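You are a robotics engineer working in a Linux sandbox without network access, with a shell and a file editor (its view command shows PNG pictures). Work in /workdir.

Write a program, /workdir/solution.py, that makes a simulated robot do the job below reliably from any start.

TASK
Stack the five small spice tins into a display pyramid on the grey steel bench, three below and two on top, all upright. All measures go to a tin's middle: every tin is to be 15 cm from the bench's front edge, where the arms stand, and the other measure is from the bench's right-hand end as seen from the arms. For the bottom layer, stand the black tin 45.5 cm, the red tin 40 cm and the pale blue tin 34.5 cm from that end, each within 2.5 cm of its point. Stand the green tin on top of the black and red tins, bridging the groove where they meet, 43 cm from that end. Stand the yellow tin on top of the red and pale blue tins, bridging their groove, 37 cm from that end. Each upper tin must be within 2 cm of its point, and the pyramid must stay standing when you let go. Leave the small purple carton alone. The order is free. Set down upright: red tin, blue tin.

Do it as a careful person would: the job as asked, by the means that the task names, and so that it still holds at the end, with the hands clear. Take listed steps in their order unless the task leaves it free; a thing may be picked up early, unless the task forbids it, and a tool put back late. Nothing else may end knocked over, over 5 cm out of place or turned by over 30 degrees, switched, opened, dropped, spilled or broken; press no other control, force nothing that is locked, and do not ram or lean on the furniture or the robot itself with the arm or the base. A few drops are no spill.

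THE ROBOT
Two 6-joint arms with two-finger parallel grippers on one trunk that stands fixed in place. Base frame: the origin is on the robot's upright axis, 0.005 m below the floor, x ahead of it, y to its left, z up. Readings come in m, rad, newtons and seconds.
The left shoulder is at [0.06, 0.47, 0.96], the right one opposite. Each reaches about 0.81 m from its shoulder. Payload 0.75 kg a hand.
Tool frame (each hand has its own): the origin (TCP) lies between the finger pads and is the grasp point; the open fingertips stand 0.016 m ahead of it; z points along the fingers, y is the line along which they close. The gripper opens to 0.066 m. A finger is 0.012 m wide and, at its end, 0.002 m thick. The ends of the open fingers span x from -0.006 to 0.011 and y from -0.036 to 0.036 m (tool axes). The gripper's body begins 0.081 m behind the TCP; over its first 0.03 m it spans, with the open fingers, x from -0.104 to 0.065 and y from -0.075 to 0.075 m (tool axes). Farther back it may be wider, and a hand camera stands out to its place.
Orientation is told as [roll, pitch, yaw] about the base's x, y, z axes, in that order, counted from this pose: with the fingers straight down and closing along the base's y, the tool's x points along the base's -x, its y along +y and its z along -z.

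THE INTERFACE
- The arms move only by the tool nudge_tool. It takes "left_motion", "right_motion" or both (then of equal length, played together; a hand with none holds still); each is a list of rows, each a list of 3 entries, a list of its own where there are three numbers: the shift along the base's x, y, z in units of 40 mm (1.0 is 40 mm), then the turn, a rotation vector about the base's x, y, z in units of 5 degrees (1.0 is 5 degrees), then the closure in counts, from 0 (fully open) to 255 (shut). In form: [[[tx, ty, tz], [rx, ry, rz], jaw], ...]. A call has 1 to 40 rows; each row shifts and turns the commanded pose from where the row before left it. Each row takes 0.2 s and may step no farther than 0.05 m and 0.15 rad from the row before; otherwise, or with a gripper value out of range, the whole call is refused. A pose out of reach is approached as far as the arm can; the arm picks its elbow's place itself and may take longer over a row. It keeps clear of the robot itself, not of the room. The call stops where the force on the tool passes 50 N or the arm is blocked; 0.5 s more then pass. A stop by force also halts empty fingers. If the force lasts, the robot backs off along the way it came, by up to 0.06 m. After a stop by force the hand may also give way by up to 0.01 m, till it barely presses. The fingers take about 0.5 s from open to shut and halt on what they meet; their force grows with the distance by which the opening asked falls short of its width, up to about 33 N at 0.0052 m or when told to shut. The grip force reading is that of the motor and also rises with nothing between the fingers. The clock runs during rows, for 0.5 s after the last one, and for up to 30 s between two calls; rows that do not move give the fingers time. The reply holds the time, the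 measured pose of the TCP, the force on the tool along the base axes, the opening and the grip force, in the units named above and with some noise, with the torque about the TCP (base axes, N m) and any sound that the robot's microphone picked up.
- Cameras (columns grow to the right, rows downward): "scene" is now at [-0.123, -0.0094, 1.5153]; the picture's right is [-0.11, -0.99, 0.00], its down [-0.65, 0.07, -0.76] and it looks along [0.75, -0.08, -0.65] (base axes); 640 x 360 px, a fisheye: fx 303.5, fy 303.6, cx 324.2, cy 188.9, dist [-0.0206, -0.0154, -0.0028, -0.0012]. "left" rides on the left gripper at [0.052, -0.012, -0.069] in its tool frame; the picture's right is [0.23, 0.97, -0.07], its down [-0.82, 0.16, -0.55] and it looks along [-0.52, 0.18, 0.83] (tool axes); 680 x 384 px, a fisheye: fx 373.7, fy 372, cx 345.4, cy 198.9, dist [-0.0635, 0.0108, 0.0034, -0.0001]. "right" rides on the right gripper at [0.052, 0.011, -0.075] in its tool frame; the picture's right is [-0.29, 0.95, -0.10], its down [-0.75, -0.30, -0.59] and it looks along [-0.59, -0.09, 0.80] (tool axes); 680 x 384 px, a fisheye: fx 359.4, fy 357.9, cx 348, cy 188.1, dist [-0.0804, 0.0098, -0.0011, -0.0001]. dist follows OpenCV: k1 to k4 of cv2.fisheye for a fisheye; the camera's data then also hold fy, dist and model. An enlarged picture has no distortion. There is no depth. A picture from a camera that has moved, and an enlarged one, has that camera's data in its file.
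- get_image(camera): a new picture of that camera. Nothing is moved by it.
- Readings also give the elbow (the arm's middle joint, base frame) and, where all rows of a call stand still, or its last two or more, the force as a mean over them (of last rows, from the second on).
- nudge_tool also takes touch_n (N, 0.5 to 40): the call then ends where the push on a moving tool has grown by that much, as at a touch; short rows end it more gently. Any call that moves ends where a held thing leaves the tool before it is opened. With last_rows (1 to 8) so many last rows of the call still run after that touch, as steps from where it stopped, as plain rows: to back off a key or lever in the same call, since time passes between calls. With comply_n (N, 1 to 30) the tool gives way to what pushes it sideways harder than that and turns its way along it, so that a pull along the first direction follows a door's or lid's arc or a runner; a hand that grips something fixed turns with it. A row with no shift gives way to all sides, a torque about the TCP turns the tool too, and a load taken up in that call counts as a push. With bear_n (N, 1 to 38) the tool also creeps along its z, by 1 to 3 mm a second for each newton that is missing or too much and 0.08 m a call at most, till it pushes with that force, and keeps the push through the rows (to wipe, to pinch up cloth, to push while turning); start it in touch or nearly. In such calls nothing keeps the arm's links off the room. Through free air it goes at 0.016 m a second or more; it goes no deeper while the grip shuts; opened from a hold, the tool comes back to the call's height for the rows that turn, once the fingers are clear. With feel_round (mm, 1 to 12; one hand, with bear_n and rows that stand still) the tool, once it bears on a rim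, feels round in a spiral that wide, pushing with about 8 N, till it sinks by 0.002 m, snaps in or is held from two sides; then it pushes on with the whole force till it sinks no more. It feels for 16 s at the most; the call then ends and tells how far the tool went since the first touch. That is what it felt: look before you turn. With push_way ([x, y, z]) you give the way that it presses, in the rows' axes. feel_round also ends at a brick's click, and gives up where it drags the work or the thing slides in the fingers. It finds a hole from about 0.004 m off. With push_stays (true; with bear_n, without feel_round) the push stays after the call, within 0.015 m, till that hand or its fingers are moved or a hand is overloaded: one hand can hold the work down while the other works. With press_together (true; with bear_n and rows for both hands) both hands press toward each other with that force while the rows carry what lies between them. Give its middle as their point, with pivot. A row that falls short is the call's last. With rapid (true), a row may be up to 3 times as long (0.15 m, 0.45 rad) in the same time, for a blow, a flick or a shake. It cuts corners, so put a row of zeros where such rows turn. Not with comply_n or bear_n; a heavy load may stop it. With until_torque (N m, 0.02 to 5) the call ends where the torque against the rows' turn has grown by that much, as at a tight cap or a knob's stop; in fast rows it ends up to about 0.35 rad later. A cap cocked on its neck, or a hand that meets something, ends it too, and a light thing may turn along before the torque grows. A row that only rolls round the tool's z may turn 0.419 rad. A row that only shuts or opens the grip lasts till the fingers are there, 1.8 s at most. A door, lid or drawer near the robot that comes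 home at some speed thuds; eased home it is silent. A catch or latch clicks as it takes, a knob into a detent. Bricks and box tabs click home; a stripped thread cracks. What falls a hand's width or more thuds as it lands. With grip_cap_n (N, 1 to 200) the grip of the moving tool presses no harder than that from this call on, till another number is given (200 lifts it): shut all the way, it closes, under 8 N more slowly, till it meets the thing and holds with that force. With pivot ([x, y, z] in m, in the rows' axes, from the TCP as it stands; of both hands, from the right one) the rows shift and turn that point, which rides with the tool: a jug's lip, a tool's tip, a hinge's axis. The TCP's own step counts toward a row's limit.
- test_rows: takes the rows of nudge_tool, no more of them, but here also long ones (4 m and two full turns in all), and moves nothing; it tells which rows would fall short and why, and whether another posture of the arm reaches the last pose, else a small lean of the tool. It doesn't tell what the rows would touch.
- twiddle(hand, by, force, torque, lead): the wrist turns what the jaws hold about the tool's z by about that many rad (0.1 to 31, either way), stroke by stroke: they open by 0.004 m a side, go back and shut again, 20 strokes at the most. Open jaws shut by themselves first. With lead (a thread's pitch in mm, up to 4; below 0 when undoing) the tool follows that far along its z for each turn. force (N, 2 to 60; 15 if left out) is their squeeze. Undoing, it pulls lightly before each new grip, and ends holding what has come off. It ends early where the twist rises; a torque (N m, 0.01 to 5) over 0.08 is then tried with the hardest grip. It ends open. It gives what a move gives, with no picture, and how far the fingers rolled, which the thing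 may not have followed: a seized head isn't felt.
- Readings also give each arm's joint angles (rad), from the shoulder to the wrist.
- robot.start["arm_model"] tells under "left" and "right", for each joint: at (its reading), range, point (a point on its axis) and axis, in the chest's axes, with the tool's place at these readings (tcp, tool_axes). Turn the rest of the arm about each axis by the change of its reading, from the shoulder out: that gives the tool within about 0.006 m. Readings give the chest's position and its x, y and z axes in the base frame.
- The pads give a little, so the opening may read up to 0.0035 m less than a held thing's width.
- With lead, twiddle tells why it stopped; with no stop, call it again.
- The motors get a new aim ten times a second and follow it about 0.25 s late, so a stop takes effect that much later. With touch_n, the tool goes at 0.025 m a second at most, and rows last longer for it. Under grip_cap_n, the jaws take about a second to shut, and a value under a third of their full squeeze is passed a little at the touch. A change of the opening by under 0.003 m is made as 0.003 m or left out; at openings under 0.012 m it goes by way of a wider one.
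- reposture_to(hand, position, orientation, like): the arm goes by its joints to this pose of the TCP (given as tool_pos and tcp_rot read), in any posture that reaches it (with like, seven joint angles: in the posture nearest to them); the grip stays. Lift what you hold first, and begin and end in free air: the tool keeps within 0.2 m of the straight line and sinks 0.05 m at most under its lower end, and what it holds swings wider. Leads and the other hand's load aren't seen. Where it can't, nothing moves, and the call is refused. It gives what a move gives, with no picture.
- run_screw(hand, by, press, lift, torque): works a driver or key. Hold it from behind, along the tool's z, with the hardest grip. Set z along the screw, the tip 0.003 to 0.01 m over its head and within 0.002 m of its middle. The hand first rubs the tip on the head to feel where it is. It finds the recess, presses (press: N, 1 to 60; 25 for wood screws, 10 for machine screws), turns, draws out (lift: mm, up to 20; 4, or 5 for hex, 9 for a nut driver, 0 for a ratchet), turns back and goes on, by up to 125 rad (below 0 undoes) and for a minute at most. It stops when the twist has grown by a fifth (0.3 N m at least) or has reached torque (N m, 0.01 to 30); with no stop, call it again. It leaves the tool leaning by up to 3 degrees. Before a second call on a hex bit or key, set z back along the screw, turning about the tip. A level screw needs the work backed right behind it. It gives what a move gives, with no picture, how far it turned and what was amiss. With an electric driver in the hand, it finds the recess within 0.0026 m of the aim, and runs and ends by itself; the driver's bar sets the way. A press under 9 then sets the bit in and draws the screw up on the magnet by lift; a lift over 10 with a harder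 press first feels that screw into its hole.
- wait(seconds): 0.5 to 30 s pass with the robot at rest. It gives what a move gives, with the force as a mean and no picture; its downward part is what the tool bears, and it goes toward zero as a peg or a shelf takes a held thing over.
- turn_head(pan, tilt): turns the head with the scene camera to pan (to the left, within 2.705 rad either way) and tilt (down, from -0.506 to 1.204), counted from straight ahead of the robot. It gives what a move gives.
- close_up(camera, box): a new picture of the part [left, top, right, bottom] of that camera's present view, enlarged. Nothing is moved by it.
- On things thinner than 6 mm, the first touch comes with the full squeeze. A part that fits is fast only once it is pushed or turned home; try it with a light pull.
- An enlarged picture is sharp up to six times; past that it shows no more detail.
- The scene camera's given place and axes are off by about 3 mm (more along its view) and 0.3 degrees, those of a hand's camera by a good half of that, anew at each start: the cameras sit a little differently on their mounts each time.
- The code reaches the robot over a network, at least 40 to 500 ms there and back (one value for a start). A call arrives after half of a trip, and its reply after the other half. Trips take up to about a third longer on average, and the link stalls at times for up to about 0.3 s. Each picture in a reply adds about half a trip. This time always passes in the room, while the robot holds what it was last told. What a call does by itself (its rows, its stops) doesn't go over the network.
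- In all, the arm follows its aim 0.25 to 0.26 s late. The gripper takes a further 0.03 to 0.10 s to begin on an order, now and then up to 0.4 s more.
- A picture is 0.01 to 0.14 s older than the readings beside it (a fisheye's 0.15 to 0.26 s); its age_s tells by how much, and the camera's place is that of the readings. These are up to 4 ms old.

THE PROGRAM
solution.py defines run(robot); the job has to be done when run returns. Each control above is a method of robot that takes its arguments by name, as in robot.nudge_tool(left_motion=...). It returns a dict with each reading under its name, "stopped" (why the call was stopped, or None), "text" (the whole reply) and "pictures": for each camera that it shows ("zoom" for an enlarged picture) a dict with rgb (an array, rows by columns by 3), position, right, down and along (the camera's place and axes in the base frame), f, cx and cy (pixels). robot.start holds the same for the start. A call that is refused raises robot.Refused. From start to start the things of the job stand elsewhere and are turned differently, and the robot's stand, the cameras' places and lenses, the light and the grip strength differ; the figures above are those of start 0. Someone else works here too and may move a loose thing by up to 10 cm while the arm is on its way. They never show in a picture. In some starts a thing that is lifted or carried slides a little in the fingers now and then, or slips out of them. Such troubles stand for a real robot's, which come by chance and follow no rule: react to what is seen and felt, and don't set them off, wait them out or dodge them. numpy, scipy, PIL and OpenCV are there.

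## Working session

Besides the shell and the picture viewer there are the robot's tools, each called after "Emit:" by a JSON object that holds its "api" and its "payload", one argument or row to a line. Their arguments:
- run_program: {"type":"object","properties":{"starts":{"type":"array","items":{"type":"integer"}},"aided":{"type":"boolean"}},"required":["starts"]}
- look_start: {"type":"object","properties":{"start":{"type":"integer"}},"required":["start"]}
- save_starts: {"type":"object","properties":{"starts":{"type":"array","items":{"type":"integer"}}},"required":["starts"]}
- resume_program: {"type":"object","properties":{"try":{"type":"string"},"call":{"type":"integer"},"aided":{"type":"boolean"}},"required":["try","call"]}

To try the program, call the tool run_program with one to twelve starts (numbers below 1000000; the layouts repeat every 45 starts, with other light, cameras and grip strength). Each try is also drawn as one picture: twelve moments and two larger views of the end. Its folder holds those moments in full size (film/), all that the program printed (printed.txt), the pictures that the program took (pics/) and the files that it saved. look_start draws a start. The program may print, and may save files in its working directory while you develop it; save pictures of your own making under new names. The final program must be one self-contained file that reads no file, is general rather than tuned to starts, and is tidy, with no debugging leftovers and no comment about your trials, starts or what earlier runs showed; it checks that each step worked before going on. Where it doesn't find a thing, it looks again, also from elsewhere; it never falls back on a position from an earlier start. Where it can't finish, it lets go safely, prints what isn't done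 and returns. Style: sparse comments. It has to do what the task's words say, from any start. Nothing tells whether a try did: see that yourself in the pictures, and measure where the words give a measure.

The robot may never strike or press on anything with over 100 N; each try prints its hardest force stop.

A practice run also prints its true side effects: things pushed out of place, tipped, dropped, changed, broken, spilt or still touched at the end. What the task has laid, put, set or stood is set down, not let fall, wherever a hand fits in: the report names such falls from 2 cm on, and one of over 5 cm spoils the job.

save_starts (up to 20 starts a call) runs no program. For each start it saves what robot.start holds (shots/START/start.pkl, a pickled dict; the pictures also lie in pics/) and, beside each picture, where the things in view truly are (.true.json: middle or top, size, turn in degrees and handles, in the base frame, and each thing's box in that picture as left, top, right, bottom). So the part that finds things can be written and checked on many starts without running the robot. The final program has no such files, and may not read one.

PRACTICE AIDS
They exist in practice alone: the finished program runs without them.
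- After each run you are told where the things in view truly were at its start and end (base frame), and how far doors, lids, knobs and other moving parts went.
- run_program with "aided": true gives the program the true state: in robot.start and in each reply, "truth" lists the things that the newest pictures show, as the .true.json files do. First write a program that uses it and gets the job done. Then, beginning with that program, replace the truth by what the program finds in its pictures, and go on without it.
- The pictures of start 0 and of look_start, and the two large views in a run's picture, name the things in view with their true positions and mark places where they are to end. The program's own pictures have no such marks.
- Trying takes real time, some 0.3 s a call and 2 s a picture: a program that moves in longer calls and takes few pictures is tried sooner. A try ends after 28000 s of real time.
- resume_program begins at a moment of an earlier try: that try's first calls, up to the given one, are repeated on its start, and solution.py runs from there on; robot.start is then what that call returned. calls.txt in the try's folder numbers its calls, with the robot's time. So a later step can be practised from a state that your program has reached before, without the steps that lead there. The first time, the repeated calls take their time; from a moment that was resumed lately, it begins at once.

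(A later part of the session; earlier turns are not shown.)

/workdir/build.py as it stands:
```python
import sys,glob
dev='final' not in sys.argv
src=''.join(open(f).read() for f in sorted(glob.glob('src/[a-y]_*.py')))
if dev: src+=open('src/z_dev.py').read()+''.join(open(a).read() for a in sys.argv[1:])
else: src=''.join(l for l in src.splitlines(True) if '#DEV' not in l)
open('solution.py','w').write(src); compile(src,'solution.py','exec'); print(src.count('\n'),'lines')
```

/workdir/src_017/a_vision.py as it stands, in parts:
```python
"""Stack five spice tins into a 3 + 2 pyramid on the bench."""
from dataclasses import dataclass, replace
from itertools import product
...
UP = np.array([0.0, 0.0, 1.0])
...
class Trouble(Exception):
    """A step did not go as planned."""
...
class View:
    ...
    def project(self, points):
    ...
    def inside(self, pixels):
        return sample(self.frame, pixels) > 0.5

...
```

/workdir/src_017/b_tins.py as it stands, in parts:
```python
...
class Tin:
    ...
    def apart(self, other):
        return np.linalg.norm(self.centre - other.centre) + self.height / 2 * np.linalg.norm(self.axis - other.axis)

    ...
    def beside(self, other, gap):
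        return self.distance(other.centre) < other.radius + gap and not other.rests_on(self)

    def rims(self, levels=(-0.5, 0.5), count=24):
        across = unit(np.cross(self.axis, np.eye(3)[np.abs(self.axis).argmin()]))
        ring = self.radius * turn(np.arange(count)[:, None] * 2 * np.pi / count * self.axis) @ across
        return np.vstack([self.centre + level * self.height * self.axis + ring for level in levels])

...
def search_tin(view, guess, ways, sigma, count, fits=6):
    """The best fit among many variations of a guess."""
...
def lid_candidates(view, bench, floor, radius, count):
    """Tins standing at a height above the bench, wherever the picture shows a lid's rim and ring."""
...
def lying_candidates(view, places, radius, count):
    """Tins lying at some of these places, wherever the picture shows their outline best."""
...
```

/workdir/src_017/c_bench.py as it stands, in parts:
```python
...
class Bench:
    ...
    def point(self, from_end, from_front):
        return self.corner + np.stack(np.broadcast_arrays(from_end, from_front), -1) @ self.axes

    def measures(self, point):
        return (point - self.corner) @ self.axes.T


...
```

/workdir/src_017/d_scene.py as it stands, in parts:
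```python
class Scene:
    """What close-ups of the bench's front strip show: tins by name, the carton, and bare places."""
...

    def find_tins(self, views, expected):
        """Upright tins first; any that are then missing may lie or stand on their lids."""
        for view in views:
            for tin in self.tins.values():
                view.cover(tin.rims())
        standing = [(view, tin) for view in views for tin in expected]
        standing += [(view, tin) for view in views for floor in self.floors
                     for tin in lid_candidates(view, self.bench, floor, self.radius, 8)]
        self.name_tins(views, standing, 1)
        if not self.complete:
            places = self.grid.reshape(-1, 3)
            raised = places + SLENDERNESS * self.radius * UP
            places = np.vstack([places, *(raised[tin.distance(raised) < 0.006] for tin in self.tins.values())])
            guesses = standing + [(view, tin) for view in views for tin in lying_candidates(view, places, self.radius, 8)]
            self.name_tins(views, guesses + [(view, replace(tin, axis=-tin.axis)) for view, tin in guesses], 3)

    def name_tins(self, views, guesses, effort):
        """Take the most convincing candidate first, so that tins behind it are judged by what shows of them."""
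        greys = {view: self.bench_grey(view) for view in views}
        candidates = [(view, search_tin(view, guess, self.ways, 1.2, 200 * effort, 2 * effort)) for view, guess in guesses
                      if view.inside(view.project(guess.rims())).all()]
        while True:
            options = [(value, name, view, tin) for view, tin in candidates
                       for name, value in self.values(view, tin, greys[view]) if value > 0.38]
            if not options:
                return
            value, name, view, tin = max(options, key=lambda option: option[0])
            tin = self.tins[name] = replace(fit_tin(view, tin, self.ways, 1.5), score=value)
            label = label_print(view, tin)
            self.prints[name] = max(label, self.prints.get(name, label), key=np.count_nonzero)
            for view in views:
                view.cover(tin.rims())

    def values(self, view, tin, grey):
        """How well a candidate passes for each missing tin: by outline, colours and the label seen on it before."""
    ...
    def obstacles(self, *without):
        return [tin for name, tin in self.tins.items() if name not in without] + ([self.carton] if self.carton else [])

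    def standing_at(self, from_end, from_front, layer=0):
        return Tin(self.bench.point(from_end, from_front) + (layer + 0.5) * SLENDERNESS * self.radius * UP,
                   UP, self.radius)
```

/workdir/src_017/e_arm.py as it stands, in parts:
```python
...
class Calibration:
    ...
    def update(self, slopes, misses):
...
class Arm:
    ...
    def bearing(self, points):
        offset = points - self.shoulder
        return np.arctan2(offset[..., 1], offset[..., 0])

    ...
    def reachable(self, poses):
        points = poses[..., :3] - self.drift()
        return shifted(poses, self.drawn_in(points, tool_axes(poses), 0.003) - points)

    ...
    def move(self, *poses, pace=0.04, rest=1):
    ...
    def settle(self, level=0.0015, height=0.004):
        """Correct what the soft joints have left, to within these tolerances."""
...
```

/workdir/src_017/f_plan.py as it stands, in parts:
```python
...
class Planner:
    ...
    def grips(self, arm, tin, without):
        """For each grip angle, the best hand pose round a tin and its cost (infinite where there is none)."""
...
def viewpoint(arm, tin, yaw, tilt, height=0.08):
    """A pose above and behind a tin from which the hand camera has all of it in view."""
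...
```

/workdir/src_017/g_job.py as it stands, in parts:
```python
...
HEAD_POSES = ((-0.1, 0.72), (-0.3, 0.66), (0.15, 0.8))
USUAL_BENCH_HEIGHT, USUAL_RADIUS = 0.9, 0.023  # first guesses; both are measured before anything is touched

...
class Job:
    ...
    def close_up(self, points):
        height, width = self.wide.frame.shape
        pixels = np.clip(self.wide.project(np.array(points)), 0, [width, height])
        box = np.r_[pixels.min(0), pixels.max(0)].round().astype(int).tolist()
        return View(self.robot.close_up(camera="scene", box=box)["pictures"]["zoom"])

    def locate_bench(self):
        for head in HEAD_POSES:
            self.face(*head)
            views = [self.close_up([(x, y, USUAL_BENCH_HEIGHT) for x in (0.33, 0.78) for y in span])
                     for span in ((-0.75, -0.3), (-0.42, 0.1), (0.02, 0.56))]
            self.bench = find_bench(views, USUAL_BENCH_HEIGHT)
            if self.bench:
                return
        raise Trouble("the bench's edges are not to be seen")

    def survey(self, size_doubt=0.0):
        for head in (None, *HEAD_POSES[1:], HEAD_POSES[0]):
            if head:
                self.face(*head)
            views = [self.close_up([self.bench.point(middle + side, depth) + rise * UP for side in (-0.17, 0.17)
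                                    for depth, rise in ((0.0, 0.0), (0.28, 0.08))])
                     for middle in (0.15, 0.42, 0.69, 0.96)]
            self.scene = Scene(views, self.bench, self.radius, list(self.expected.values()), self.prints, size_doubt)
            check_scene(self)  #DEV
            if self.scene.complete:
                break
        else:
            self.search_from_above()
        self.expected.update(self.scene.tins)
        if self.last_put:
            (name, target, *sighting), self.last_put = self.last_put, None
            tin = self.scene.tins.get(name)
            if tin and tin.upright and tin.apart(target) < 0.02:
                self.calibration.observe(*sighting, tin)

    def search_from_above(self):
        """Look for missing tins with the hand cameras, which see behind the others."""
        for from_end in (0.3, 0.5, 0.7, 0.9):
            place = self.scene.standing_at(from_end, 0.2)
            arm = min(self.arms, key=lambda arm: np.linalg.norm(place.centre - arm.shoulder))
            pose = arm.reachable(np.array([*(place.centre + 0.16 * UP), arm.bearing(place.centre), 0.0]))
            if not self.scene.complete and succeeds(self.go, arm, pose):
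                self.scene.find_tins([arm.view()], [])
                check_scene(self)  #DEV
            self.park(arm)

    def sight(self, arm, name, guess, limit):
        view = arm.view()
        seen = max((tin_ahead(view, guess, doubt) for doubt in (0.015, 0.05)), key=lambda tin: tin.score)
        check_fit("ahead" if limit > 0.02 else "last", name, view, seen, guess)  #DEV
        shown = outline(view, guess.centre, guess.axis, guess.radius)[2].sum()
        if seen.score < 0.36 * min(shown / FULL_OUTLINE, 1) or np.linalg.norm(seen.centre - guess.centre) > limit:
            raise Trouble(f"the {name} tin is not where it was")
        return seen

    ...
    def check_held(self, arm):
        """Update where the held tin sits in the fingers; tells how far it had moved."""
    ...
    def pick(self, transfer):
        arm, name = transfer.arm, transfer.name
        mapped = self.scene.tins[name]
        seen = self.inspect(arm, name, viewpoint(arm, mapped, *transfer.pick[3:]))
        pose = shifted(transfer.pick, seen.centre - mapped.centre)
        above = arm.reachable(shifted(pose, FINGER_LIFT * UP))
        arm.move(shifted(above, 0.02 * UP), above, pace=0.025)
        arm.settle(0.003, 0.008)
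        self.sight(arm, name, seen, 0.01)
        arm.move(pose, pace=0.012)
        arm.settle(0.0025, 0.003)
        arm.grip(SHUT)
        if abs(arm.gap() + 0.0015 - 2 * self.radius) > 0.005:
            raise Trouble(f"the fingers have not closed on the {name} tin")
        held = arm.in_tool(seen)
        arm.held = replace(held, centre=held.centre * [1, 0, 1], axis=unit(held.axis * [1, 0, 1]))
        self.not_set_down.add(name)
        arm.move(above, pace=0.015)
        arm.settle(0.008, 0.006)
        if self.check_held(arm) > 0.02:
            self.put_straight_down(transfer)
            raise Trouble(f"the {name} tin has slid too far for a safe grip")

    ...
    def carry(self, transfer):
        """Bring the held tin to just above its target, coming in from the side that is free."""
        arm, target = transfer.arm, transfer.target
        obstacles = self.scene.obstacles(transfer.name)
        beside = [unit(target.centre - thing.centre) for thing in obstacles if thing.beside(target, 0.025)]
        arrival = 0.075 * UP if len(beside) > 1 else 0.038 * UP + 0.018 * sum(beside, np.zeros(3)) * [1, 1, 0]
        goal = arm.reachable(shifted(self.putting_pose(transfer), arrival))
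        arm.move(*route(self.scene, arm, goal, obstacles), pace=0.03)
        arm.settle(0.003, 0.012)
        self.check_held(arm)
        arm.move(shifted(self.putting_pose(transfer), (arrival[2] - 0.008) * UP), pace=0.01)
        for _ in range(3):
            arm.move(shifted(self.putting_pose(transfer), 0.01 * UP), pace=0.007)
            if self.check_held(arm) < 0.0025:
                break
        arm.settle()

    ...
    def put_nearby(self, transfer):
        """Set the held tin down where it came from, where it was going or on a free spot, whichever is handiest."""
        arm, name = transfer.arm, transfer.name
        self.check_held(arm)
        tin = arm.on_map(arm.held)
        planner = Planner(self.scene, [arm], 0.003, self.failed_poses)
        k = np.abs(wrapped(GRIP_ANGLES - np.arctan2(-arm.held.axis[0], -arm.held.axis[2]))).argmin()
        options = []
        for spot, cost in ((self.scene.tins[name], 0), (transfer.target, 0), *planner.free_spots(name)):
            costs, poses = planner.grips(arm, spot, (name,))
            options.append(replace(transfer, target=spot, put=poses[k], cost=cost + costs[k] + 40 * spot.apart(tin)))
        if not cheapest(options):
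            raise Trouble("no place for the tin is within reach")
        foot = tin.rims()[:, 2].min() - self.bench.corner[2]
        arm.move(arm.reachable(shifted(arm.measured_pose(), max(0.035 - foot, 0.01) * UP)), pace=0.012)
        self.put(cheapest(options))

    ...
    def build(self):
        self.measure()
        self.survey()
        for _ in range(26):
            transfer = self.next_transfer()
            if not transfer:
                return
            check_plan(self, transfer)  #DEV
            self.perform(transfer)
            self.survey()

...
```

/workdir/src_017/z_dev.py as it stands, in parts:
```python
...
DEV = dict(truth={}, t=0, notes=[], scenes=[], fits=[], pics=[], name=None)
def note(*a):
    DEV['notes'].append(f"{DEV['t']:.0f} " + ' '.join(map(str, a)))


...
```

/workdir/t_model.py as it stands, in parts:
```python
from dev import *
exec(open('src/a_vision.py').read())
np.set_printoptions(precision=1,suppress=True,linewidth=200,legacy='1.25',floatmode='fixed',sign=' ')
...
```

```bash
cd /workdir && python3 - <<'EOF'
import re
def sub(f,a,b):
    s=open(f).read(); assert s.count(a)==1,(f,a,s.count(a)); open(f,'w').write(s.replace(a,b))
sub('src/a_vision.py','from dataclasses import','from copy import copy\nfrom dataclasses import')
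f='src/d_scene.py'
sub(f,'''    def find_tins(self, views, expected):
''','''    def standing_guesses(self, views, expected):
        return [(view, tin) for view in views for tin in expected] + [
            (view, tin) for view in views for floor in self.floors
            for tin in lid_candidates(view, self.bench, floor, self.radius, 8)]

    def find_tins(self, views, expected):
''')
sub(f,'''        standing = [(view, tin) for view in views for tin in expected]
        standing += [(view, tin) for view in views for floor in self.floors
                     for tin in lid_candidates(view, self.bench, floor, self.radius, 8)]
        self.name_tins(views, standing, 1)
''','''        guesses = self.standing_guesses(views, expected)
        self.name_tins(views, guesses, 1)
''')
sub(f,'''            guesses = standing + [(view, tin) for view in views for tin in lying_candidates(view, places, self.radius, 8)]
            self.name_tins(views, guesses + [(view, replace(tin, axis=-tin.axis)) for view, tin in guesses], 3)
''','''            guesses += [(view, tin) for view in views for tin in lying_candidates(view, places, self.radius, 8)]
            self.name_tins(views, guesses + [(view, replace(tin, axis=-tin.axis)) for view, tin in guesses], 3)

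    def moved_tins(self, views):
        """Tins that newer views show clearly where the map has none."""
        newer = copy(self)
        newer.tins, newer.prints = {}, dict(self.prints)
        newer.name_tins(views, self.standing_guesses(views, self.tins.values()), 1)
        note("AGAIN", [(n, round(t.score, 2), round(1000 * min(map(t.apart, self.tins.values())))) for n, t in newer.tins.items()])  #DEV
        return {name: tin for name, tin in newer.tins.items()
                if tin.score > 0.55 and min(map(tin.apart, self.tins.values())) > 0.015}
''')
sub(f,'''        candidates = [(view, search_tin(view, guess, self.ways, 1.2, 200 * effort, 2 * effort)) for view, guess in guesses
                      if view.inside(view.project(guess.rims())).all()]
''','''        candidates = [(view, search_tin(view, guess, self.ways, 1.2, 200 * effort, 2 * effort))
                      for view, guess in guesses if view.inside(view.project(guess.rims())).all()]
''')
sub(f,'''    def standing_at(self''','''    def can_stand(self, name, spot):
        others = self.obstacles(name)
        borne = spot.centre[2] - self.bench.corner[2] < spot.height or sum(map(spot.rests_on, others)) == 2
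        return borne and not any(other.beside(spot, 0) for other in others)

    def standing_at(self''')
f='src/g_job.py'
sub(f,'''    def locate_bench(self):
''','''    def strip_view(self, from_end):
        return self.close_up([self.bench.point(from_end + side, depth) + rise * UP
                              for side in (-0.17, 0.17) for depth, rise in ((0.0, 0.0), (0.28, 0.08))])

    def locate_bench(self):
''')
sub(f,'''            views = [self.close_up([self.bench.point(middle + side, depth) + rise * UP for side in (-0.17, 0.17)
                                    for depth, rise in ((0.0, 0.0), (0.28, 0.08))])
                     for middle in (0.15, 0.42, 0.69, 0.96)]
''','''            views = [self.strip_view(from_end) for from_end in (0.15, 0.42, 0.69, 0.96)]
''')
sub(f,'''    def sight(self, arm, name''','''    def check_others(self, name, start, end):
        """Someone else may have moved a tin on this stretch of the bench since the last survey."""
        first, last = (self.bench.measures(place.centre)[0] for place in (start, end))
        middles = np.linspace(first, last, 1 + int(np.ceil(abs(last - first) / 0.27)))
        moved = self.scene.moved_tins([self.strip_view(middle) for middle in middles])
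        moved.pop(name, None)
        if moved:
            self.scene.tins.update(moved)
            raise Trouble(f"the {' and the '.join(moved)} tin has been moved")

    def sight(self, arm, name''')
sub(f,'''        arm.settle(0.003, 0.008)
        self.sight(arm, name, seen, 0.01)
        arm.move(pose, pace=0.012)
''','''        arm.settle(0.003, 0.008)
        self.check_others(name, mapped, transfer.target)
        self.sight(arm, name, seen, 0.01)
        arm.trim[2] = max(arm.trim[2], -0.003)
        arm.move(pose, pace=0.012)
''')
sub(f,'''        arm.settle(0.003, 0.012)
        self.check_held(arm)
''','''        arm.settle(0.003, 0.012)
        self.check_others(transfer.name, target, target)
        self.check_held(arm)
''')
sub(f,'''            costs, poses = planner.grips(arm, spot, (name,))
            options.append(replace(transfer, target=spot, put=poses[k], cost=cost + costs[k] + 40 * spot.apart(tin)))
''','''            if self.scene.can_stand(name, spot):
                costs, poses = planner.grips(arm, spot, (name,))
                cost += costs[k] + 40 * spot.apart(tin)
                options.append(replace(transfer, target=spot, put=poses[k], cost=cost))
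''')
sub(f,'range(26)','range(MOST_TRANSFERS)')
sub(f,'''USUAL_BENCH_HEIGHT, USUAL''','''MOST_TRANSFERS = 40
USUAL_BENCH_HEIGHT, USUAL''')
EOF
cat > x_hide.py <<'EOF'


_init = Scene.__init__
HIDE = dict(n=0)
def _hide(self, *a):
    _init(self, *a)
    HIDE['n'] += 1
    if 2 <= HIDE['n'] <= 5:
        self.tins.pop('yellow', None); self.tins.pop('black', None); self.tins.pop('blue', None)
Scene.__init__ = _hide
EOF
python3 build.py x_hide.py; cat stats.py | head -40
```

```text
1469 lines
import re,sys,numpy as np,glob
np.set_printoptions(precision=1,suppress=True,linewidth=200)
for run in sorted(glob.glob(f'runs/{sys.argv[1]}*')):
    L=open(run+'/notes.txt').read().splitlines()
    v=lambda k,l:np.array(re.search(k+r' \[([^]]*)\]',l).group(1).split(),float)
    m=np.array([v('miss',l) for l in L if ' miss ' in l]); F=np.array([v('F',l) for l in L if ' miss ' in l])
    print(run,len(m),'miss p5',np.percentile(m,2,axis=0),'p95',np.percentile(m,98,axis=0),'zmin',m[:,2].min(),'Fmax',np.linalg.norm(F,axis=1).max().round())
    for l in L:
        w=l.split()
        if len(w)<2: continue
        if w[1]=='MOVED' or (w[1]=='surprise' and float(w[2])>8 and int(w[0])>60): print('  ',l[:110])
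        if w[1]=='FIT':
            if float(w[4])<.45 or (w[2]=='held' and (np.linalg.norm(v('moved',l))>3.5 or np.abs(v(r'\]',l)).max()>3)): print('  ',l[:130])
        if w[1]=='SCENE' and l.count('|')!=4: print('  ',re.sub(r' e\[[^]]*\]','',l)[:200])
```

Emit:
{"api": "run_program", "payload": {
  "starts": [40,41],
  "aided": true
}}

```text
start 40: the program ran to its end; ended at 514 s after 281 calls; force stops 0; side effects: none; picture: runs/019_start40/film.png
truly, at the start (base frame, m): pepper tin middle [0.466, 0.09, 0.925], turned -101.0 degrees; packing bench corner top [0.498, -0.336, 0.895], turned -94.0 degrees; chilli powder tin middle [0.421, -0.029, 0.925], turned -94.0 degrees; aniseed tin middle [0.441, -0.284, 0.925], turned -164.0 degrees; bay leaf tin middle [0.533, 0.073, 0.925], turned -99.0 degrees; pine nut tin middle [0.492, 0.157, 0.925], turned 179.0 degrees; yeast carton middle [0.507, 0.315, 0.926], turned -85.0 degrees; ink pad middle [0.68, -0.179, 0.903], turned -4.0 degrees; plum middle [0.673, -0.324, 0.93], turned -62.0 degrees; plum middle [0.667, -0.397, 0.929], turned -58.0 degrees
truly, at the end (base frame, m): pepper tin middle [0.516, -0.155, 0.925], turned -120.0 degrees; packing bench corner top [0.498, -0.336, 0.895], turned -94.0 degrees; chilli powder tin middle [0.508, -0.208, 0.925], turned -85.0 degrees; aniseed tin middle [0.505, -0.264, 0.925], turned -126.0 degrees; bay leaf tin middle [0.511, -0.18, 0.985], turned -115.0 degrees; pine nut tin middle [0.507, -0.237, 0.985], turned -177.0 degrees
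Trouble: the blue tin has been moved
The pyramid stands. Off their points by: black 6 mm, red 2 mm, blue 3 mm, green 2 mm, yellow 4 mm

start 41: the program ran to its end; ended at 707 s after 307 calls; force stops 0; side effects: none; picture: runs/019_start41/film.png
truly, at the start (base frame, m): pepper tin middle [0.441, 0.098, 0.935], turned 4.0 degrees; packing bench corner top [0.532, -0.324, 0.905], turned -90.0 degrees; chilli powder tin middle [0.444, 0.022, 0.935], turned 94.0 degrees; aniseed tin middle [0.444, -0.363, 0.935], turned 90.0 degrees; bay leaf tin middle [0.537, 0.076, 0.935], turned -88.0 degrees; pine nut tin middle [0.483, 0.212, 0.935], turned -98.0 degrees; yeast carton middle [0.47, 0.353, 0.935], turned -34.0 degrees; pea pod middle [0.666, 0.185, 0.92], turned -93.0 degrees; ink pad middle [0.701, -0.153, 0.913], turned 0.0 degrees
truly, at the end (base frame, m): pepper tin middle [0.532, -0.14, 0.935], turned -17.0 degrees; packing bench corner top [0.532, -0.324, 0.905], turned -90.0 degrees; chilli powder tin middle [0.531, -0.193, 0.935], turned 92.0 degrees; aniseed tin middle [0.531, -0.247, 0.935], turned 149.0 degrees; bay leaf tin middle [0.532, -0.167, 0.997], turned -113.0 degrees; pine nut tin middle [0.532, -0.219, 0.997], turned -88.0 degrees
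Trouble: the black tin has been moved
The pyramid stands. Off their points by: black 2 mm, red 2 mm, blue 3 mm, green 1 mm, yellow 7 mm
```

```bash
cd /workdir && for r in runs/019_start4*; do echo $r; grep -E "AGAIN|SCENE|MOVED|TROUBLE|PLAN" $r/notes.txt | sed -E 's/ e\[[^]]*\]//g' | cut -c1-170 | head -50; done; grep SCENE runs/019_start40/notes.txt | sed -n 6,10p | cut -c1-330
```

```text
runs/019_start40
13 SCENE z 0.9000 d 46.0 red 0.70 [569.  50.] | black 0.68 [690.  87.] | yellow 0.64 [759. 107.] | green 0.61 [678. 155.] | blue 0.60 [318.  89.] carton seen
52 SCENE z 0.8939 d 47.0 red 0.84 [575.  50.] | green 0.71 [685. 156.] carton [12.3  0.3]
58 SCENE z 0.8939 d 47.0 red 0.85 [573.  49.] | green 0.72 [683. 155.] carton [10.4 -2.7]
64 SCENE z 0.8939 d 47.0 red 0.83 [578.  51.] | green 0.69 [688. 157.] carton [13.4  4.9]
70 SCENE z 0.8939 d 47.0 red 0.84 [575.  50.] | green 0.72 [685. 156.] carton [12.   0.6]
78 SCENE z 0.8939 d 47.0 red 0.84 [575.  50.] | green 0.72 [685. 156.] carton [12.   0.6]
94 SCENE z 0.8939 d 47.0 red 0.84 [575.  50.] | green 0.72 [685. 156.] carton [12.   0.6]
111 SCENE z 0.8939 d 47.0 red 0.84 [575.  50.] | green 0.72 [685. 156.] | black 0.56 [694.  79.] | yellow 0.38 [763. 102.] carton [12.   0.6]
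127 SCENE z 0.8939 d 47.0 red 0.84 [575.  50.] | green 0.72 [685. 156.] | black 0.56 [694.  79.] | yellow 0.38 [763. 102.] carton [12.   0.6]
137 PLAN black right to [455. 150.] [0. 0. 1.] pick [34. 45.] put [34. 45.] cost 2.8 cpu 48
148 AGAIN [('red', 0.54, 0)]
166 AGAIN [('red', 0.85, 0), ('blue', 0.76, 257)]
166 TROUBLE the blue tin has been moved
173 AGAIN [('red', 0.86, 0), ('blue', 0.74, 0)]
196 SCENE z 0.8939 d 47.0 red 0.85 [575.  50.] | blue 0.74 [321.  90.] | green 0.71 [685. 156.] | black 0.69 [456. 158.] | yellow 0.51 [766. 108.] carton [11.7  0.4]
196 PLAN black right to [455. 150.] [0. 0. 1.] pick [33. 25.] put [34. 25.] cost 0.0 cpu 64
209 AGAIN [('red', 0.86, 0), ('blue', 0.76, 0), ('black', 0.68, 0)]
223 AGAIN [('red', 0.86, 0), ('blue', 0.76, 0)]
246 SCENE z 0.8939 d 47.0 red 0.85 [575.  50.] | yellow 0.79 [766. 108.] | green 0.77 [685. 156.] | black 0.75 [456. 156.] | blue 0.74 [321.  90.] carton [12.   0.6]
246 PLAN red right to [400. 150.] [0. 0. 1.] pick [50. 20.] put [59. 20.] cost 0.4 cpu 78
260 AGAIN [('green', 0.78, 0), ('black', 0.75, 0), ('blue', 0.75, 0), ('red', 0.66, 0)]
276 AGAIN [('black', 0.79, 0), ('blue', 0.75, 0)]
299 SCENE z 0.8939 d 47.0 red 0.84 [402. 151.] | yellow 0.79 [766. 108.] | black 0.76 [456. 156.] | green 0.76 [685. 156.] | blue 0.74 [321.  90.] carton [12.6  0.1]
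299 PLAN blue right to [345. 150.] [0. 0. 1.] pick [25. 20.] put [64. 20.] cost 0.7 cpu 91
311 AGAIN [('red', 0.82, 0), ('black', 0.79, 0), ('blue', 0.58, 0)]
326 AGAIN [('red', 0.85, 0), ('black', 0.79, 0)]
349 SCENE z 0.8939 d 47.0 red 0.84 [402. 151.] | yellow 0.79 [766. 108.] | green 0.77 [685. 156.] | black 0.76 [456. 156.] | blue 0.74 [345. 153.] carton [11.5  1.1]
349 PLAN green right to [430. 152.] [0. 0. 1.] pick [48. 50.] put [32. 50.] cost 3.8 cpu 105
363 AGAIN [('yellow', 0.8, 0)]
380 AGAIN [('red', 0.84, 0), ('black', 0.79, 0), ('blue', 0.71, 0)]
405 SCENE z 0.8939 d 47.0 green 0.80 [431. 151.] | red 0.85 [402. 151.] | black 0.80 [456. 156.] | yellow 0.78 [766. 108.] | blue 0.76 [345. 153.] carton [11.9  0.3]
405 PLAN yellow left to [625.  80.] [0. 0. 1.] pick [-36.  25.] put [-49.  25.] cost 6.3 cpu 120
418 AGAIN [('yellow', 0.53, 0)]
432 AGAIN []
455 SCENE z 0.8939 d 47.0 yellow 0.82 [619.  80.] | green 0.81 [431. 151.] | red 0.85 [402. 151.] | black 0.80 [456. 156.] | blue 0.76 [345. 153.] carton [12.   0.6]
455 PLAN yellow right to [372. 151.] [0. 0. 1.] pick [50. 25.] put [66. 25.] cost 0.6 cpu 133
470 AGAIN [('yellow', 0.63, 0), ('black', 0.49, 0), ('red', 0.42, 0)]
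491 AGAIN [('green', 0.84, 0), ('red', 0.84, 0), ('black', 0.78, 0), ('blue', 0.76, 0)]
513 SCENE z 0.8939 d 47.0 green 0.82 [431. 151.] | black 0.80 [456. 156.] | yellow 0.72 [374. 152.] | red 0.83 [402. 151.] | blue 0.71 [346. 153.] carton [12.   0.6]
runs/019_start41
14 SCENE z 0.9000 d 46.0 black 0.70 [701.  63.] | red 0.70 [624.  66.] | yellow 0.61 [816. 107.] | green 0.59 [679. 161.] | blue 0.52 [234.  64.] carton [22.4 -1.4]
60 SCENE z 0.9058 d 48.4 red 0.85 [619.  64.] | green 0.75 [672. 158.] carton [17.8 -6.6]
69 SCENE z 0.9058 d 48.4 red 0.83 [617.  63.] | green 0.75 [671. 156.] carton [14.7 -6.5]
78 SCENE z 0.9058 d 48.4 red 0.83 [620.  64.] | green 0.74 [674. 158.] carton [19.  -4.6]
88 SCENE z 0.9058 d 48.4 red 0.82 [618.  64.] | green 0.76 [672. 157.] carton [18.2 -5.8]
99 SCENE z 0.9058 d 48.4 red 0.82 [618.  64.] | green 0.76 [672. 157.] carton [18.2 -5.8]
116 SCENE z 0.9058 d 48.4 red 0.82 [618.  64.] | green 0.76 [672. 157.] carton [18.2 -5.8]
134 SCENE z 0.9058 d 48.4 red 0.82 [618.  64.] | green 0.76 [672. 157.] carton [18.2 -5.8]
150 SCENE z 0.9058 d 48.4 red 0.82 [618.  64.] | green 0.76 [672. 157.] carton [18.2 -5.8]
161 PLAN red right to [400. 150.] [0. 0. 1.] pick [51. 25.] put [30. 25.] cost 0.0 cpu 48
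172 AGAIN [('black', 0.85, 76), ('red', 0.65, 1)]
172 TROUBLE the black tin has been moved
186 SCENE z 0.9058 d 48.4 black 0.84 [694.  61.] | red 0.82 [618.  64.] | green 0.76 [672. 157.] | yellow 0.76 [808. 104.] | blue 0.66 [233.  62.] carton [18.2 -5.8]
186 PLAN black left to [500.  55.] [0. 0. 1.] pick [-54.  40.] put [-66.  40.] cost 8.1 cpu 54
202 AGAIN [('red', 0.86, 0), ('green', 0.75, 0), ('black', 0.46, 1)]
223 AGAIN [('red', 0.82, 0)]
251 SCENE z 0.9058 d 48.4 black 0.84 [502.  58.] | red 0.82 [618.  64.] | yellow 0.77 [808. 104.] | green 0.76 [672. 157.] | blue 0.66 [233.  62.] carton [18.2 -5.8]
251 PLAN black right to [455. 150.] [0. 0. 1.] pick [44. 25.] put [34. 25.] cost 0.0 cpu 67
267 AGAIN [('red', 0.87, 0), ('black', 0.63, 0)]
284 AGAIN []
310 SCENE z 0.9058 d 48.4 black 0.84 [456. 152.] | red 0.82 [618.  64.] | yellow 0.77 [808. 104.] | green 0.76 [672. 157.] | blue 0.66 [233.  62.] carton [18.2 -5.8]
310 PLAN red right to [400. 150.] [0. 0. 1.] pick [71. 25.] put [70. 25.] cost 1.0 cpu 79
328 AGAIN [('black', 0.83, 0), ('green', 0.68, 0), ('red', 0.6, 0)]
348 AGAIN [('black', 0.81, 0)]
376 SCENE z 0.9058 d 48.4 black 0.84 [456. 152.] | red 0.78 [402. 150.] | yellow 0.77 [808. 104.] | green 0.76 [672. 157.] | blue 0.66 [233.  62.] carton [18.2 -5.8]
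376 PLAN blue right to [345. 150.] [0. 0. 1.] pick [15. 25.] put [74. 25.] cost 1.0 cpu 93
391 AGAIN [('black', 0.8, 0), ('red', 0.79, 0), ('blue', 0.54, 0)]
412 AGAIN [('black', 0.8, 0), ('red', 0.79, 0)]
441 SCENE z 0.9058 d 48.4 black 0.84 [456. 152.] | red 0.78 [402. 150.] | yellow 0.77 [808. 104.] | green 0.76 [672. 157.] | blue 0.70 [348. 150.] carton [18.2 -5.8]
441 PLAN green left to [600.  80.] [0. 0. 1.] pick [-39.  25.] put [-49.  25.] cost 5.4 cpu 108
461 AGAIN [('black', 0.81, 0), ('yellow', 0.78, 0), ('green', 0.61, 0)]
484 AGAIN [('black', 0.81, 0)]
511 SCENE z 0.9058 d 48.4 black 0.84 [456. 152.] | red 0.78 [402. 150.] | yellow 0.77 [808. 104.] | green 0.76 [600.  81.] | blue 0.71 [348. 150.] carton [18.2 -5.8]
511 PLAN green right to [430. 150.] [0. 0. 1.] pick [49. 25.] put [32. 25.] cost 0.0 cpu 122
528 AGAIN [('black', 0.75, 0), ('red', 0.7, 0), ('green', 0.64, 0)]
547 AGAIN [('black', 0.79, 0), ('red', 0.77, 0), ('blue', 0.65, 0)]
575 SCENE z 0.9058 d 48.4 yellow 0.77 [808. 104.] | blue 0.72 [348. 150.] | green 0.70 [430. 150.] | black 0.84 [456. 152.] | red 0.80 [402. 150.] carton [18.2 -5.8]
575 PLAN yellow left to [600.  80.] [0. 0. 1.] pick [-31.  25.] put [-49.  25.] cost 6.8 cpu 136
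591 AGAIN [('black', 0.64, 0), ('yellow', 0.54, 0)]
610 AGAIN [('black', 0.64, 0)]
638 SCENE z 0.9058 d 48.4 yellow 0.78 [599.  82.] | blue 0.72 [348. 150.] | green 0.71 [430. 150.] | black 0.84 [456. 152.] | red 0.80 [402. 150.] carton [18.2 -5.8]
638 PLAN yellow right to [374. 150.] [0. 0. 1.] pick [49. 25.] put [77. 25.] cost 1.0 cpu 149
656 AGAIN [('black', 0.57, 1), ('yellow', 0.55, 0), ('red', 0.42, 0)]
677 AGAIN [('green', 0.72, 0), ('black', 0.83, 0), ('red', 0.78, 0), ('blue', 0.68, 0)]
704 SCENE z 0.9058 d 48.4 yellow 0.72 [377. 150.] | green 0.70 [430. 150.] | black 0.84 [456. 152.] | red 0.73 [402. 150.] | blue 0.56 [348. 150.] carton [18.2 -5.8]
78 SCENE z 0.8939 d 47.0 red 0.84 [575.  50.] e[ 7.3 -7.1 -0.8] | green 0.72 [685. 156.] e[ 8.6 -7.1 -0.8] carton [12.   0.6]
94 SCENE z 0.8939 d 47.0 red 0.84 [575.  50.] e[ 7.3 -7.1 -0.8] | green 0.72 [685. 156.] e[ 8.6 -7.1 -0.8] carton [12.   0.6]
111 SCENE z 0.8939 d 47.0 red 0.84 [575.  50.] e[ 7.3 -7.1 -0.8] | green 0.72 [685. 156.] e[ 8.6 -7.1 -0.8] | black 0.56 [694.  79.] e[ 0.2 -9.3 -0.8] | yellow 0.38 [763. 102.] e[ 1.8 -9.2 -0.8] carton [12.   0.6]
127 SCENE z 0.8939 d 47.0 red 0.84 [575.  50.] e[ 7.3 -7.1 -0.8] | green 0.72 [685. 156.] e[ 8.6 -7.1 -0.8] | black 0.56 [694.  79.] e[ 0.2 -9.3 -0.8] | yellow 0.38 [763. 102.] e[ 1.8 -9.2 -0.8] carton [12.   0.6]
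196 SCENE z 0.8939 d 47.0 red 0.85 [575.  50.] e[ 7.3 -7.1 -0.8] | blue 0.74 [321.  90.] e[ 9.  -8.1 -0.8] | green 0.71 [685. 156.] e[ 8.6 -7.1 -0.8] | black 0.69 [456. 158.] e[ 9.6 -8.1 -0.8] | yellow 0.51 [766. 108.] e[ 7.9 -6.8 -0.8] carton [11.7  0.4]
```

```bash
cd /workdir && ls runs/019_start41/pics | grep -E "left|right" | grep png | head -12; cat mont.py | head -20
```

```text
000_left.png
000_right.png
018_left.png
021_left.png
025_right.png
028_right.png
061_right.png
065_right.png
070_left.png
074_left.png
078_right.png
093_left.png
import cv2,numpy as np,sys
def mont(ims,cols,out,scale=1.0):
    ims=[cv2.imread(i) if isinstance(i,str) else i for i in ims]
    h=max(i.shape[0] for i in ims); w=max(i.shape[1] for i in ims)
    rows=(len(ims)+cols-1)//cols
    M=np.zeros((rows*h,cols*w,3),np.uint8)
    for k,i in enumerate(ims):
        M[k//cols*h:k//cols*h+i.shape[0],k%cols*w:k%cols*w+i.shape[1]]=i
    if scale!=1: M=cv2.resize(M,None,fx=scale,fy=scale,interpolation=cv2.INTER_AREA)
    cv2.imwrite(out,M)
if __name__=='__main__':
    mont(sys.argv[4:],int(sys.argv[2]),sys.argv[1],float(sys.argv[3]))
```

```bash
cd /workdir && p=runs/019_start41/pics; python3 mont.py v/above.png 2 1 $p/061_right.png $p/065_right.png $p/070_left.png $p/074_left.png
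```

```text
(no output)
```

View /workdir/v/above.png

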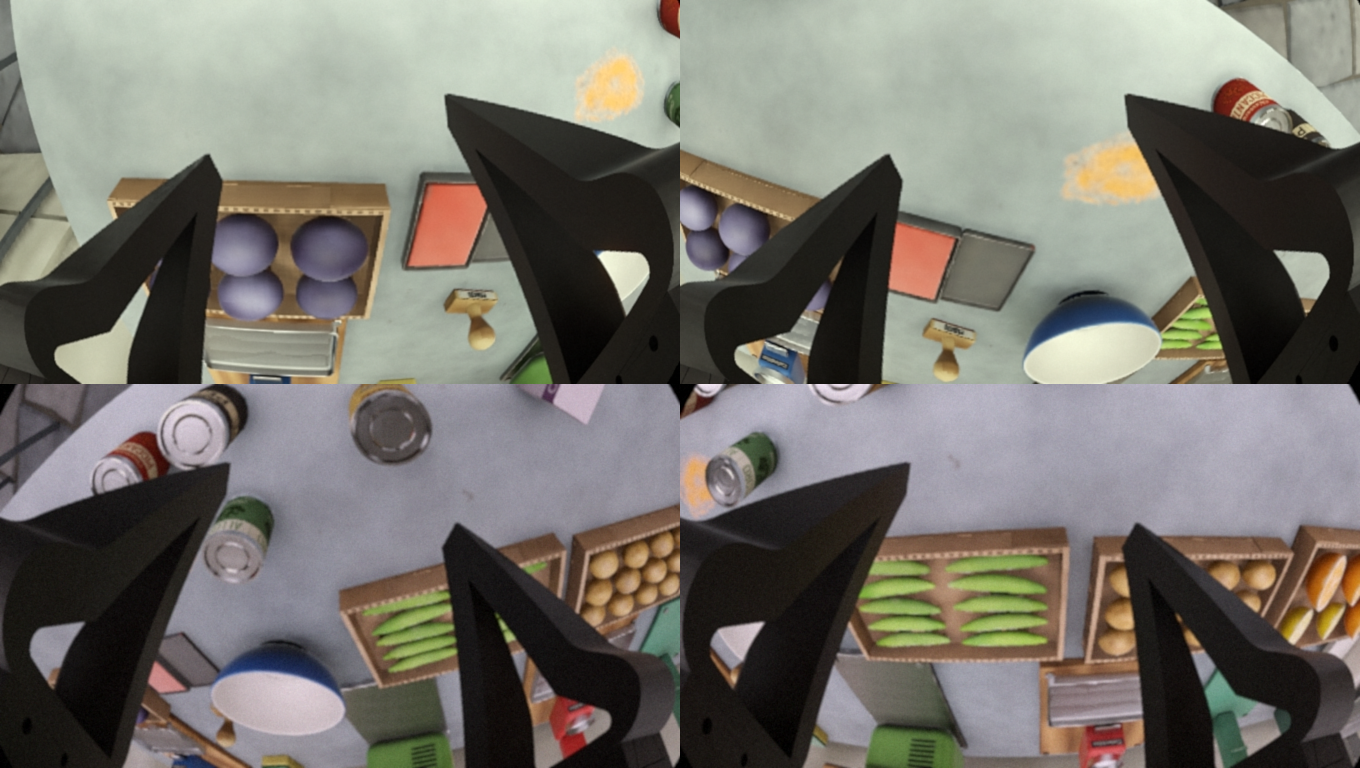

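```bash
cd /workdir && python3 - <<'EOF'
def sub(f,a,b):
    s=open(f).read(); assert s.count(a)==1,(f,a,s.count(a)); open(f,'w').write(s.replace(a,b))
f='src/g_job.py'
sub(f,'''        for from_end in (0.3, 0.5, 0.7, 0.9):
            place = self.scene.standing_at(from_end, 0.2)
''','''        for from_end in np.arange(0.2, 1.0, 0.125):
            place = self.scene.standing_at(from_end, 0.12)
''')
sub(f,'''            pose = arm.reachable(np.array([*(place.centre + 0.16 * UP), arm.bearing(place.centre), 0.0]))
''','''            pose = viewpoint(arm, place, arm.bearing(place.centre), 0.25, 0.16)
''')
EOF
cat >> x_hide.py <<'EOF'
Job.next_transfer = lambda self: None
EOF
python3 build.py x_hide.py
```

```text
1470 lines
```

Emit:
{"api": "run_program", "payload": {
  "starts": [40,41,42,44],
  "aided": true
}}

```text
start 40: the program ran to its end; ended at 145 s after 62 calls; force stops 0; side effects: none; picture: runs/020_start40/film.png
truly, at the start (base frame, m): pepper tin middle [0.466, 0.09, 0.925], turned -101.0 degrees; packing bench corner top [0.498, -0.336, 0.895], turned -94.0 degrees; chilli powder tin middle [0.421, -0.029, 0.925], turned -94.0 degrees; aniseed tin middle [0.441, -0.284, 0.925], turned -164.0 degrees; bay leaf tin middle [0.533, 0.073, 0.925], turned -99.0 degrees; pine nut tin middle [0.492, 0.157, 0.925], turned 179.0 degrees; yeast carton middle [0.507, 0.315, 0.926], turned -85.0 degrees; ink pad middle [0.68, -0.179, 0.903], turned -4.0 degrees; plum middle [0.673, -0.324, 0.93], turned -62.0 degrees; plum middle [0.667, -0.397, 0.929], turned -58.0 degrees
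truly, at the end (base frame, m): pepper tin middle [0.466, 0.09, 0.925], turned -101.0 degrees; packing bench corner top [0.498, -0.336, 0.895], turned -94.0 degrees; chilli powder tin middle [0.421, -0.029, 0.925], turned -94.0 degrees; aniseed tin middle [0.441, -0.284, 0.925], turned -164.0 degrees; bay leaf tin middle [0.533, 0.073, 0.925], turned -99.0 degrees; pine nut tin middle [0.492, 0.157, 0.925], turned 179.0 degrees
Not done: these tins are not in their places: black, red, blue, green, yellow

start 41: the program ran to its end; ended at 230 s after 77 calls; force stops 0; side effects: none; picture: runs/020_start41/film.png
truly, at the start (base frame, m): pepper tin middle [0.441, 0.098, 0.935], turned 4.0 degrees; packing bench corner top [0.532, -0.324, 0.905], turned -90.0 degrees; chilli powder tin middle [0.444, 0.022, 0.935], turned 94.0 degrees; aniseed tin middle [0.444, -0.363, 0.935], turned 90.0 degrees; bay leaf tin middle [0.537, 0.076, 0.935], turned -88.0 degrees; pine nut tin middle [0.483, 0.212, 0.935], turned -98.0 degrees; yeast carton middle [0.47, 0.353, 0.935], turned -34.0 degrees; pea pod middle [0.666, 0.185, 0.92], turned -93.0 degrees; ink pad middle [0.701, -0.153, 0.913], turned 0.0 degrees
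truly, at the end (base frame, m): pepper tin middle [0.441, 0.098, 0.935], turned 4.0 degrees; packing bench corner top [0.532, -0.324, 0.905], turned -90.0 degrees; chilli powder tin middle [0.444, 0.022, 0.935], turned 94.0 degrees; aniseed tin middle [0.437, -0.436, 0.935], turned 91.0 degrees; bay leaf tin middle [0.537, 0.076, 0.935], turned -88.0 degrees; pine nut tin middle [0.483, 0.212, 0.935], turned -98.0 degrees; yeast carton middle [0.47, 0.353, 0.935], turned -34.0 degrees
Trouble: the blue tin is not where it was
Not done: these tins are not in their places: black, red, blue, green, yellow

start 42: the program ran to its end; ended at 154 s after 62 calls; force stops 0; side effects: none; picture: runs/020_start42/film.png
truly, at the start (base frame, m): pepper tin middle [0.516, 0.166, 0.938], turned 70.0 degrees; packing bench corner top [0.549, -0.308, 0.908], turned -95.0 degrees; chilli powder tin middle [0.488, 0.024, 0.938], turned -99.0 degrees; aniseed tin middle [0.48, -0.319, 0.938], turned -83.0 degrees; bay leaf tin middle [0.629, 0.14, 0.938], turned -95.0 degrees; pine nut tin middle [0.582, 0.242, 0.938], turned -94.0 degrees; yeast carton middle [0.561, 0.373, 0.938], turned -45.0 degrees
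truly, at the end (base frame, m): pepper tin middle [0.516, 0.166, 0.938], turned 70.0 degrees; packing bench corner top [0.549, -0.308, 0.908], turned -95.0 degrees; chilli powder tin middle [0.488, 0.024, 0.938], turned -99.0 degrees; aniseed tin middle [0.48, -0.319, 0.938], turned -83.0 degrees; bay leaf tin middle [0.629, 0.14, 0.938], turned -95.0 degrees; pine nut tin middle [0.582, 0.242, 0.938], turned -94.0 degrees; broccoli rabe bunch middle [0.023, -1.063, 1.051], turned -75.0 degrees
Not done: these tins are not in their places: black, red, blue, green, yellow

start 44: the program ran to its end; ended at 198 s after 68 calls; force stops 0; side effects: none; picture: runs/020_start44/film.png
truly, at the start (base frame, m): pepper tin middle [0.504, 0.132, 0.919], turned 6.0 degrees; packing bench corner top [0.579, -0.239, 0.89], turned -86.0 degrees; chilli powder tin middle [0.487, 0.043, 0.919], turned 18.0 degrees; aniseed tin middle [0.528, -0.291, 0.919], turned 10.0 degrees; bay leaf tin middle [0.59, 0.148, 0.919], turned -86.0 degrees; pine nut tin middle [0.512, 0.215, 0.919], turned 75.0 degrees; walnut middle [0.668, 0.655, 0.913], turned 18.0 degrees; orange half middle [0.673, 0.778, 0.919], turned 134.0 degrees; yeast carton middle [0.469, 0.38, 0.921], turned -66.0 degrees; walnut middle [0.672, 0.605, 0.913], turned -175.0 degrees; orange half middle [0.661, 0.861, 0.919], turned 126.0 degrees; walnut middle [0.675, 0.555, 0.915], turned -76.0 degrees; walnut middle [0.711, 0.658, 0.913], turned 19.0 degrees; orange half middle [0.65, 0.932, 0.919], turned 120.0 degrees; walnut middle [0.715, 0.608, 0.913], turned 19.0 degrees; walnut middle [0.679, 0.506, 0.913], turned -179.0 degrees
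truly, at the end (base frame, m): pepper tin middle [0.504, 0.132, 0.919], turned 6.0 degrees; packing bench corner top [0.579, -0.239, 0.89], turned -86.0 degrees; chilli powder tin middle [0.487, 0.043, 0.919], turned 18.0 degrees; aniseed tin middle [0.528, -0.291, 0.919], turned 10.0 degrees; bay leaf tin middle [0.59, 0.148, 0.919], turned -86.0 degrees; pine nut tin middle [0.512, 0.215, 0.919], turned 75.0 degrees; broccoli rabe bunch middle [0.185, -1.07, 1.033], turned -66.0 degrees; broccoli rabe bunch middle [0.043, -1.049, 1.049], turned -79.0 degrees; broccoli rabe bunch middle [0.2, -1.098, 0.968], turned 119.0 degrees; broccoli rabe bunch middle [0.018, -1.067, 0.976], turned 69.0 degrees; yeast carton middle [0.469, 0.38, 0.921], turned -66.0 degrees
Not done: these tins are not in their places: black, red, blue, green, yellow
```

```bash
cd /workdir && for r in runs/020_start4*; do echo $r; grep -E "SCENE" $r/notes.txt | tail -1 | cut -c1-330; done; p=runs/020_start44/pics; python3 mont.py v/above.png 3 0.7 $(ls $p/*left.png $p/*right.png | sort | tail -7)
```

```text
runs/020_start40
138 SCENE z 0.8953 d 46.9 red 0.84 [574.  50.] e[ 6.2 -6.9  0.5] | green 0.72 [684. 155.] e[ 7.2 -7.1  0.5] | blue 0.52 [321.  91.] e[ 8.5 -7.2  0.5] | black 0.69 [697.  86.] e[ 5.8 -5.5  0.5] | yellow 0.56 [765. 108.] e[ 7.  -6.1  0.5] carton [10.3  0.8]
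runs/020_start41
227 SCENE z 0.9050 d 48.4 red 0.84 [619.  64.] e[ 7.  -3.4  1.2] | black 0.83 [695.  61.] e[ 6.7 -3.4  1.2] | green 0.75 [673. 157.] e[ 7.5 -3.3  1.2] | blue 0.66 [161.  54.] e[ 5.3 -4.2  1.2] | yellow 0.62 [809. 104.] e[ 7.6 -3.7  1.2] carton [18.5 -5.7]
runs/020_start42
148 SCENE z 0.9061 d 47.3 red 0.84 [590.  59.] e[-7.2 -1.1 -1.4] | green 0.76 [718. 188.] e[-7.6 -2.  -1.4] | blue 0.54 [252.  78.] e[-9.5  3.3 -1.4] | yellow 0.61 [813. 129.] e[-11.2  -3.6  -1.4] | black 0.72 [732.  73.] e[-8.4 -3.  -1.4] carton [ 1.3 -2.4]
runs/020_start44
192 SCENE z 0.8900 d 45.0 red 0.84 [556.  79.] e[-6.3 -7.   0. ] | green 0.68 [652. 187.] e[-8.6 -8.2  0. ] | blue 0.43 [223.  94.] e[-6.9 -4.7  0. ] | black 0.39 [642. 100.] e[-9.  -8.5  0. ] | yellow 0.55 [720. 115.] e[ -7.7 -12.7   0. ] carton [-1.6 -5. ]
```

View /workdir/v/above.png

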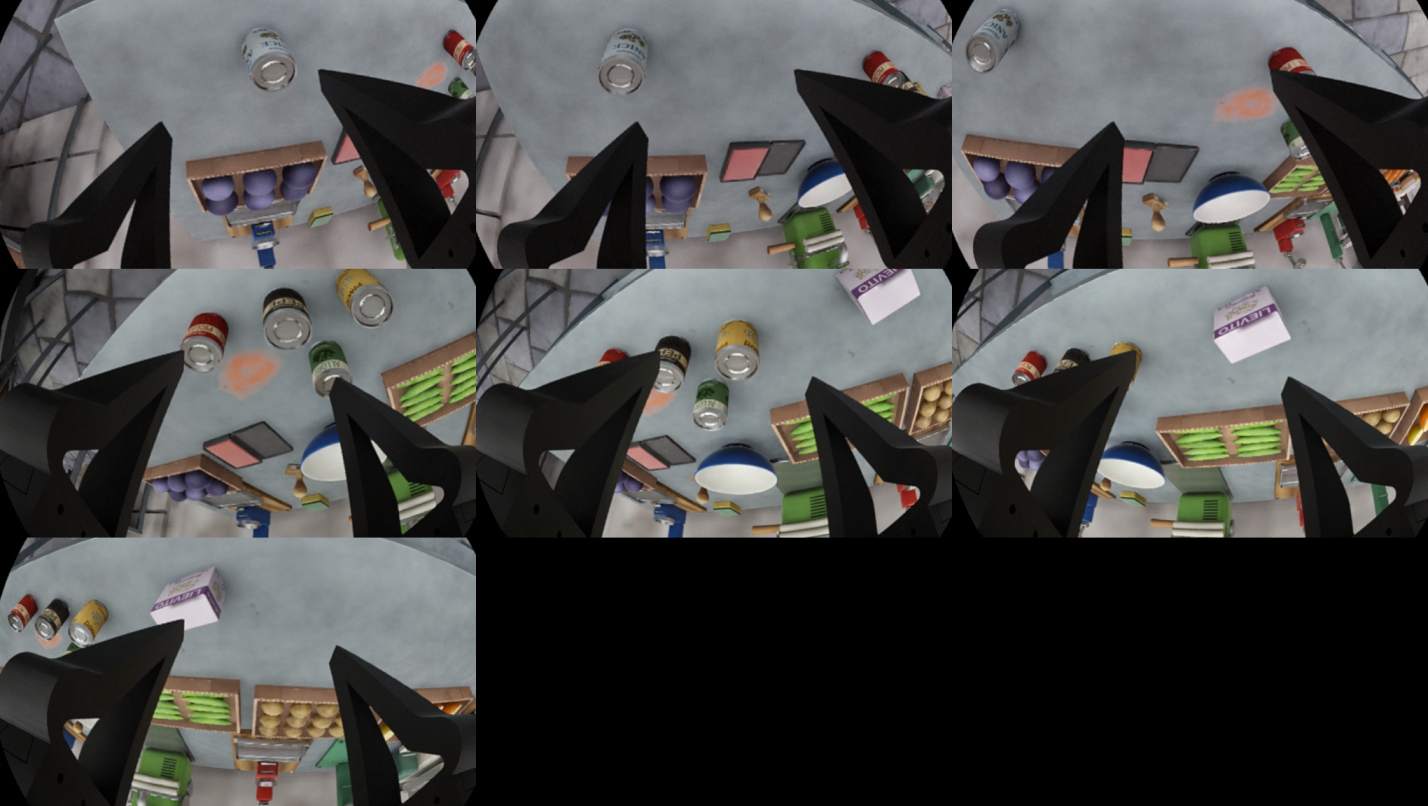

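```bash
cd /workdir && python3 build.py
```

```text
1459 lines
```

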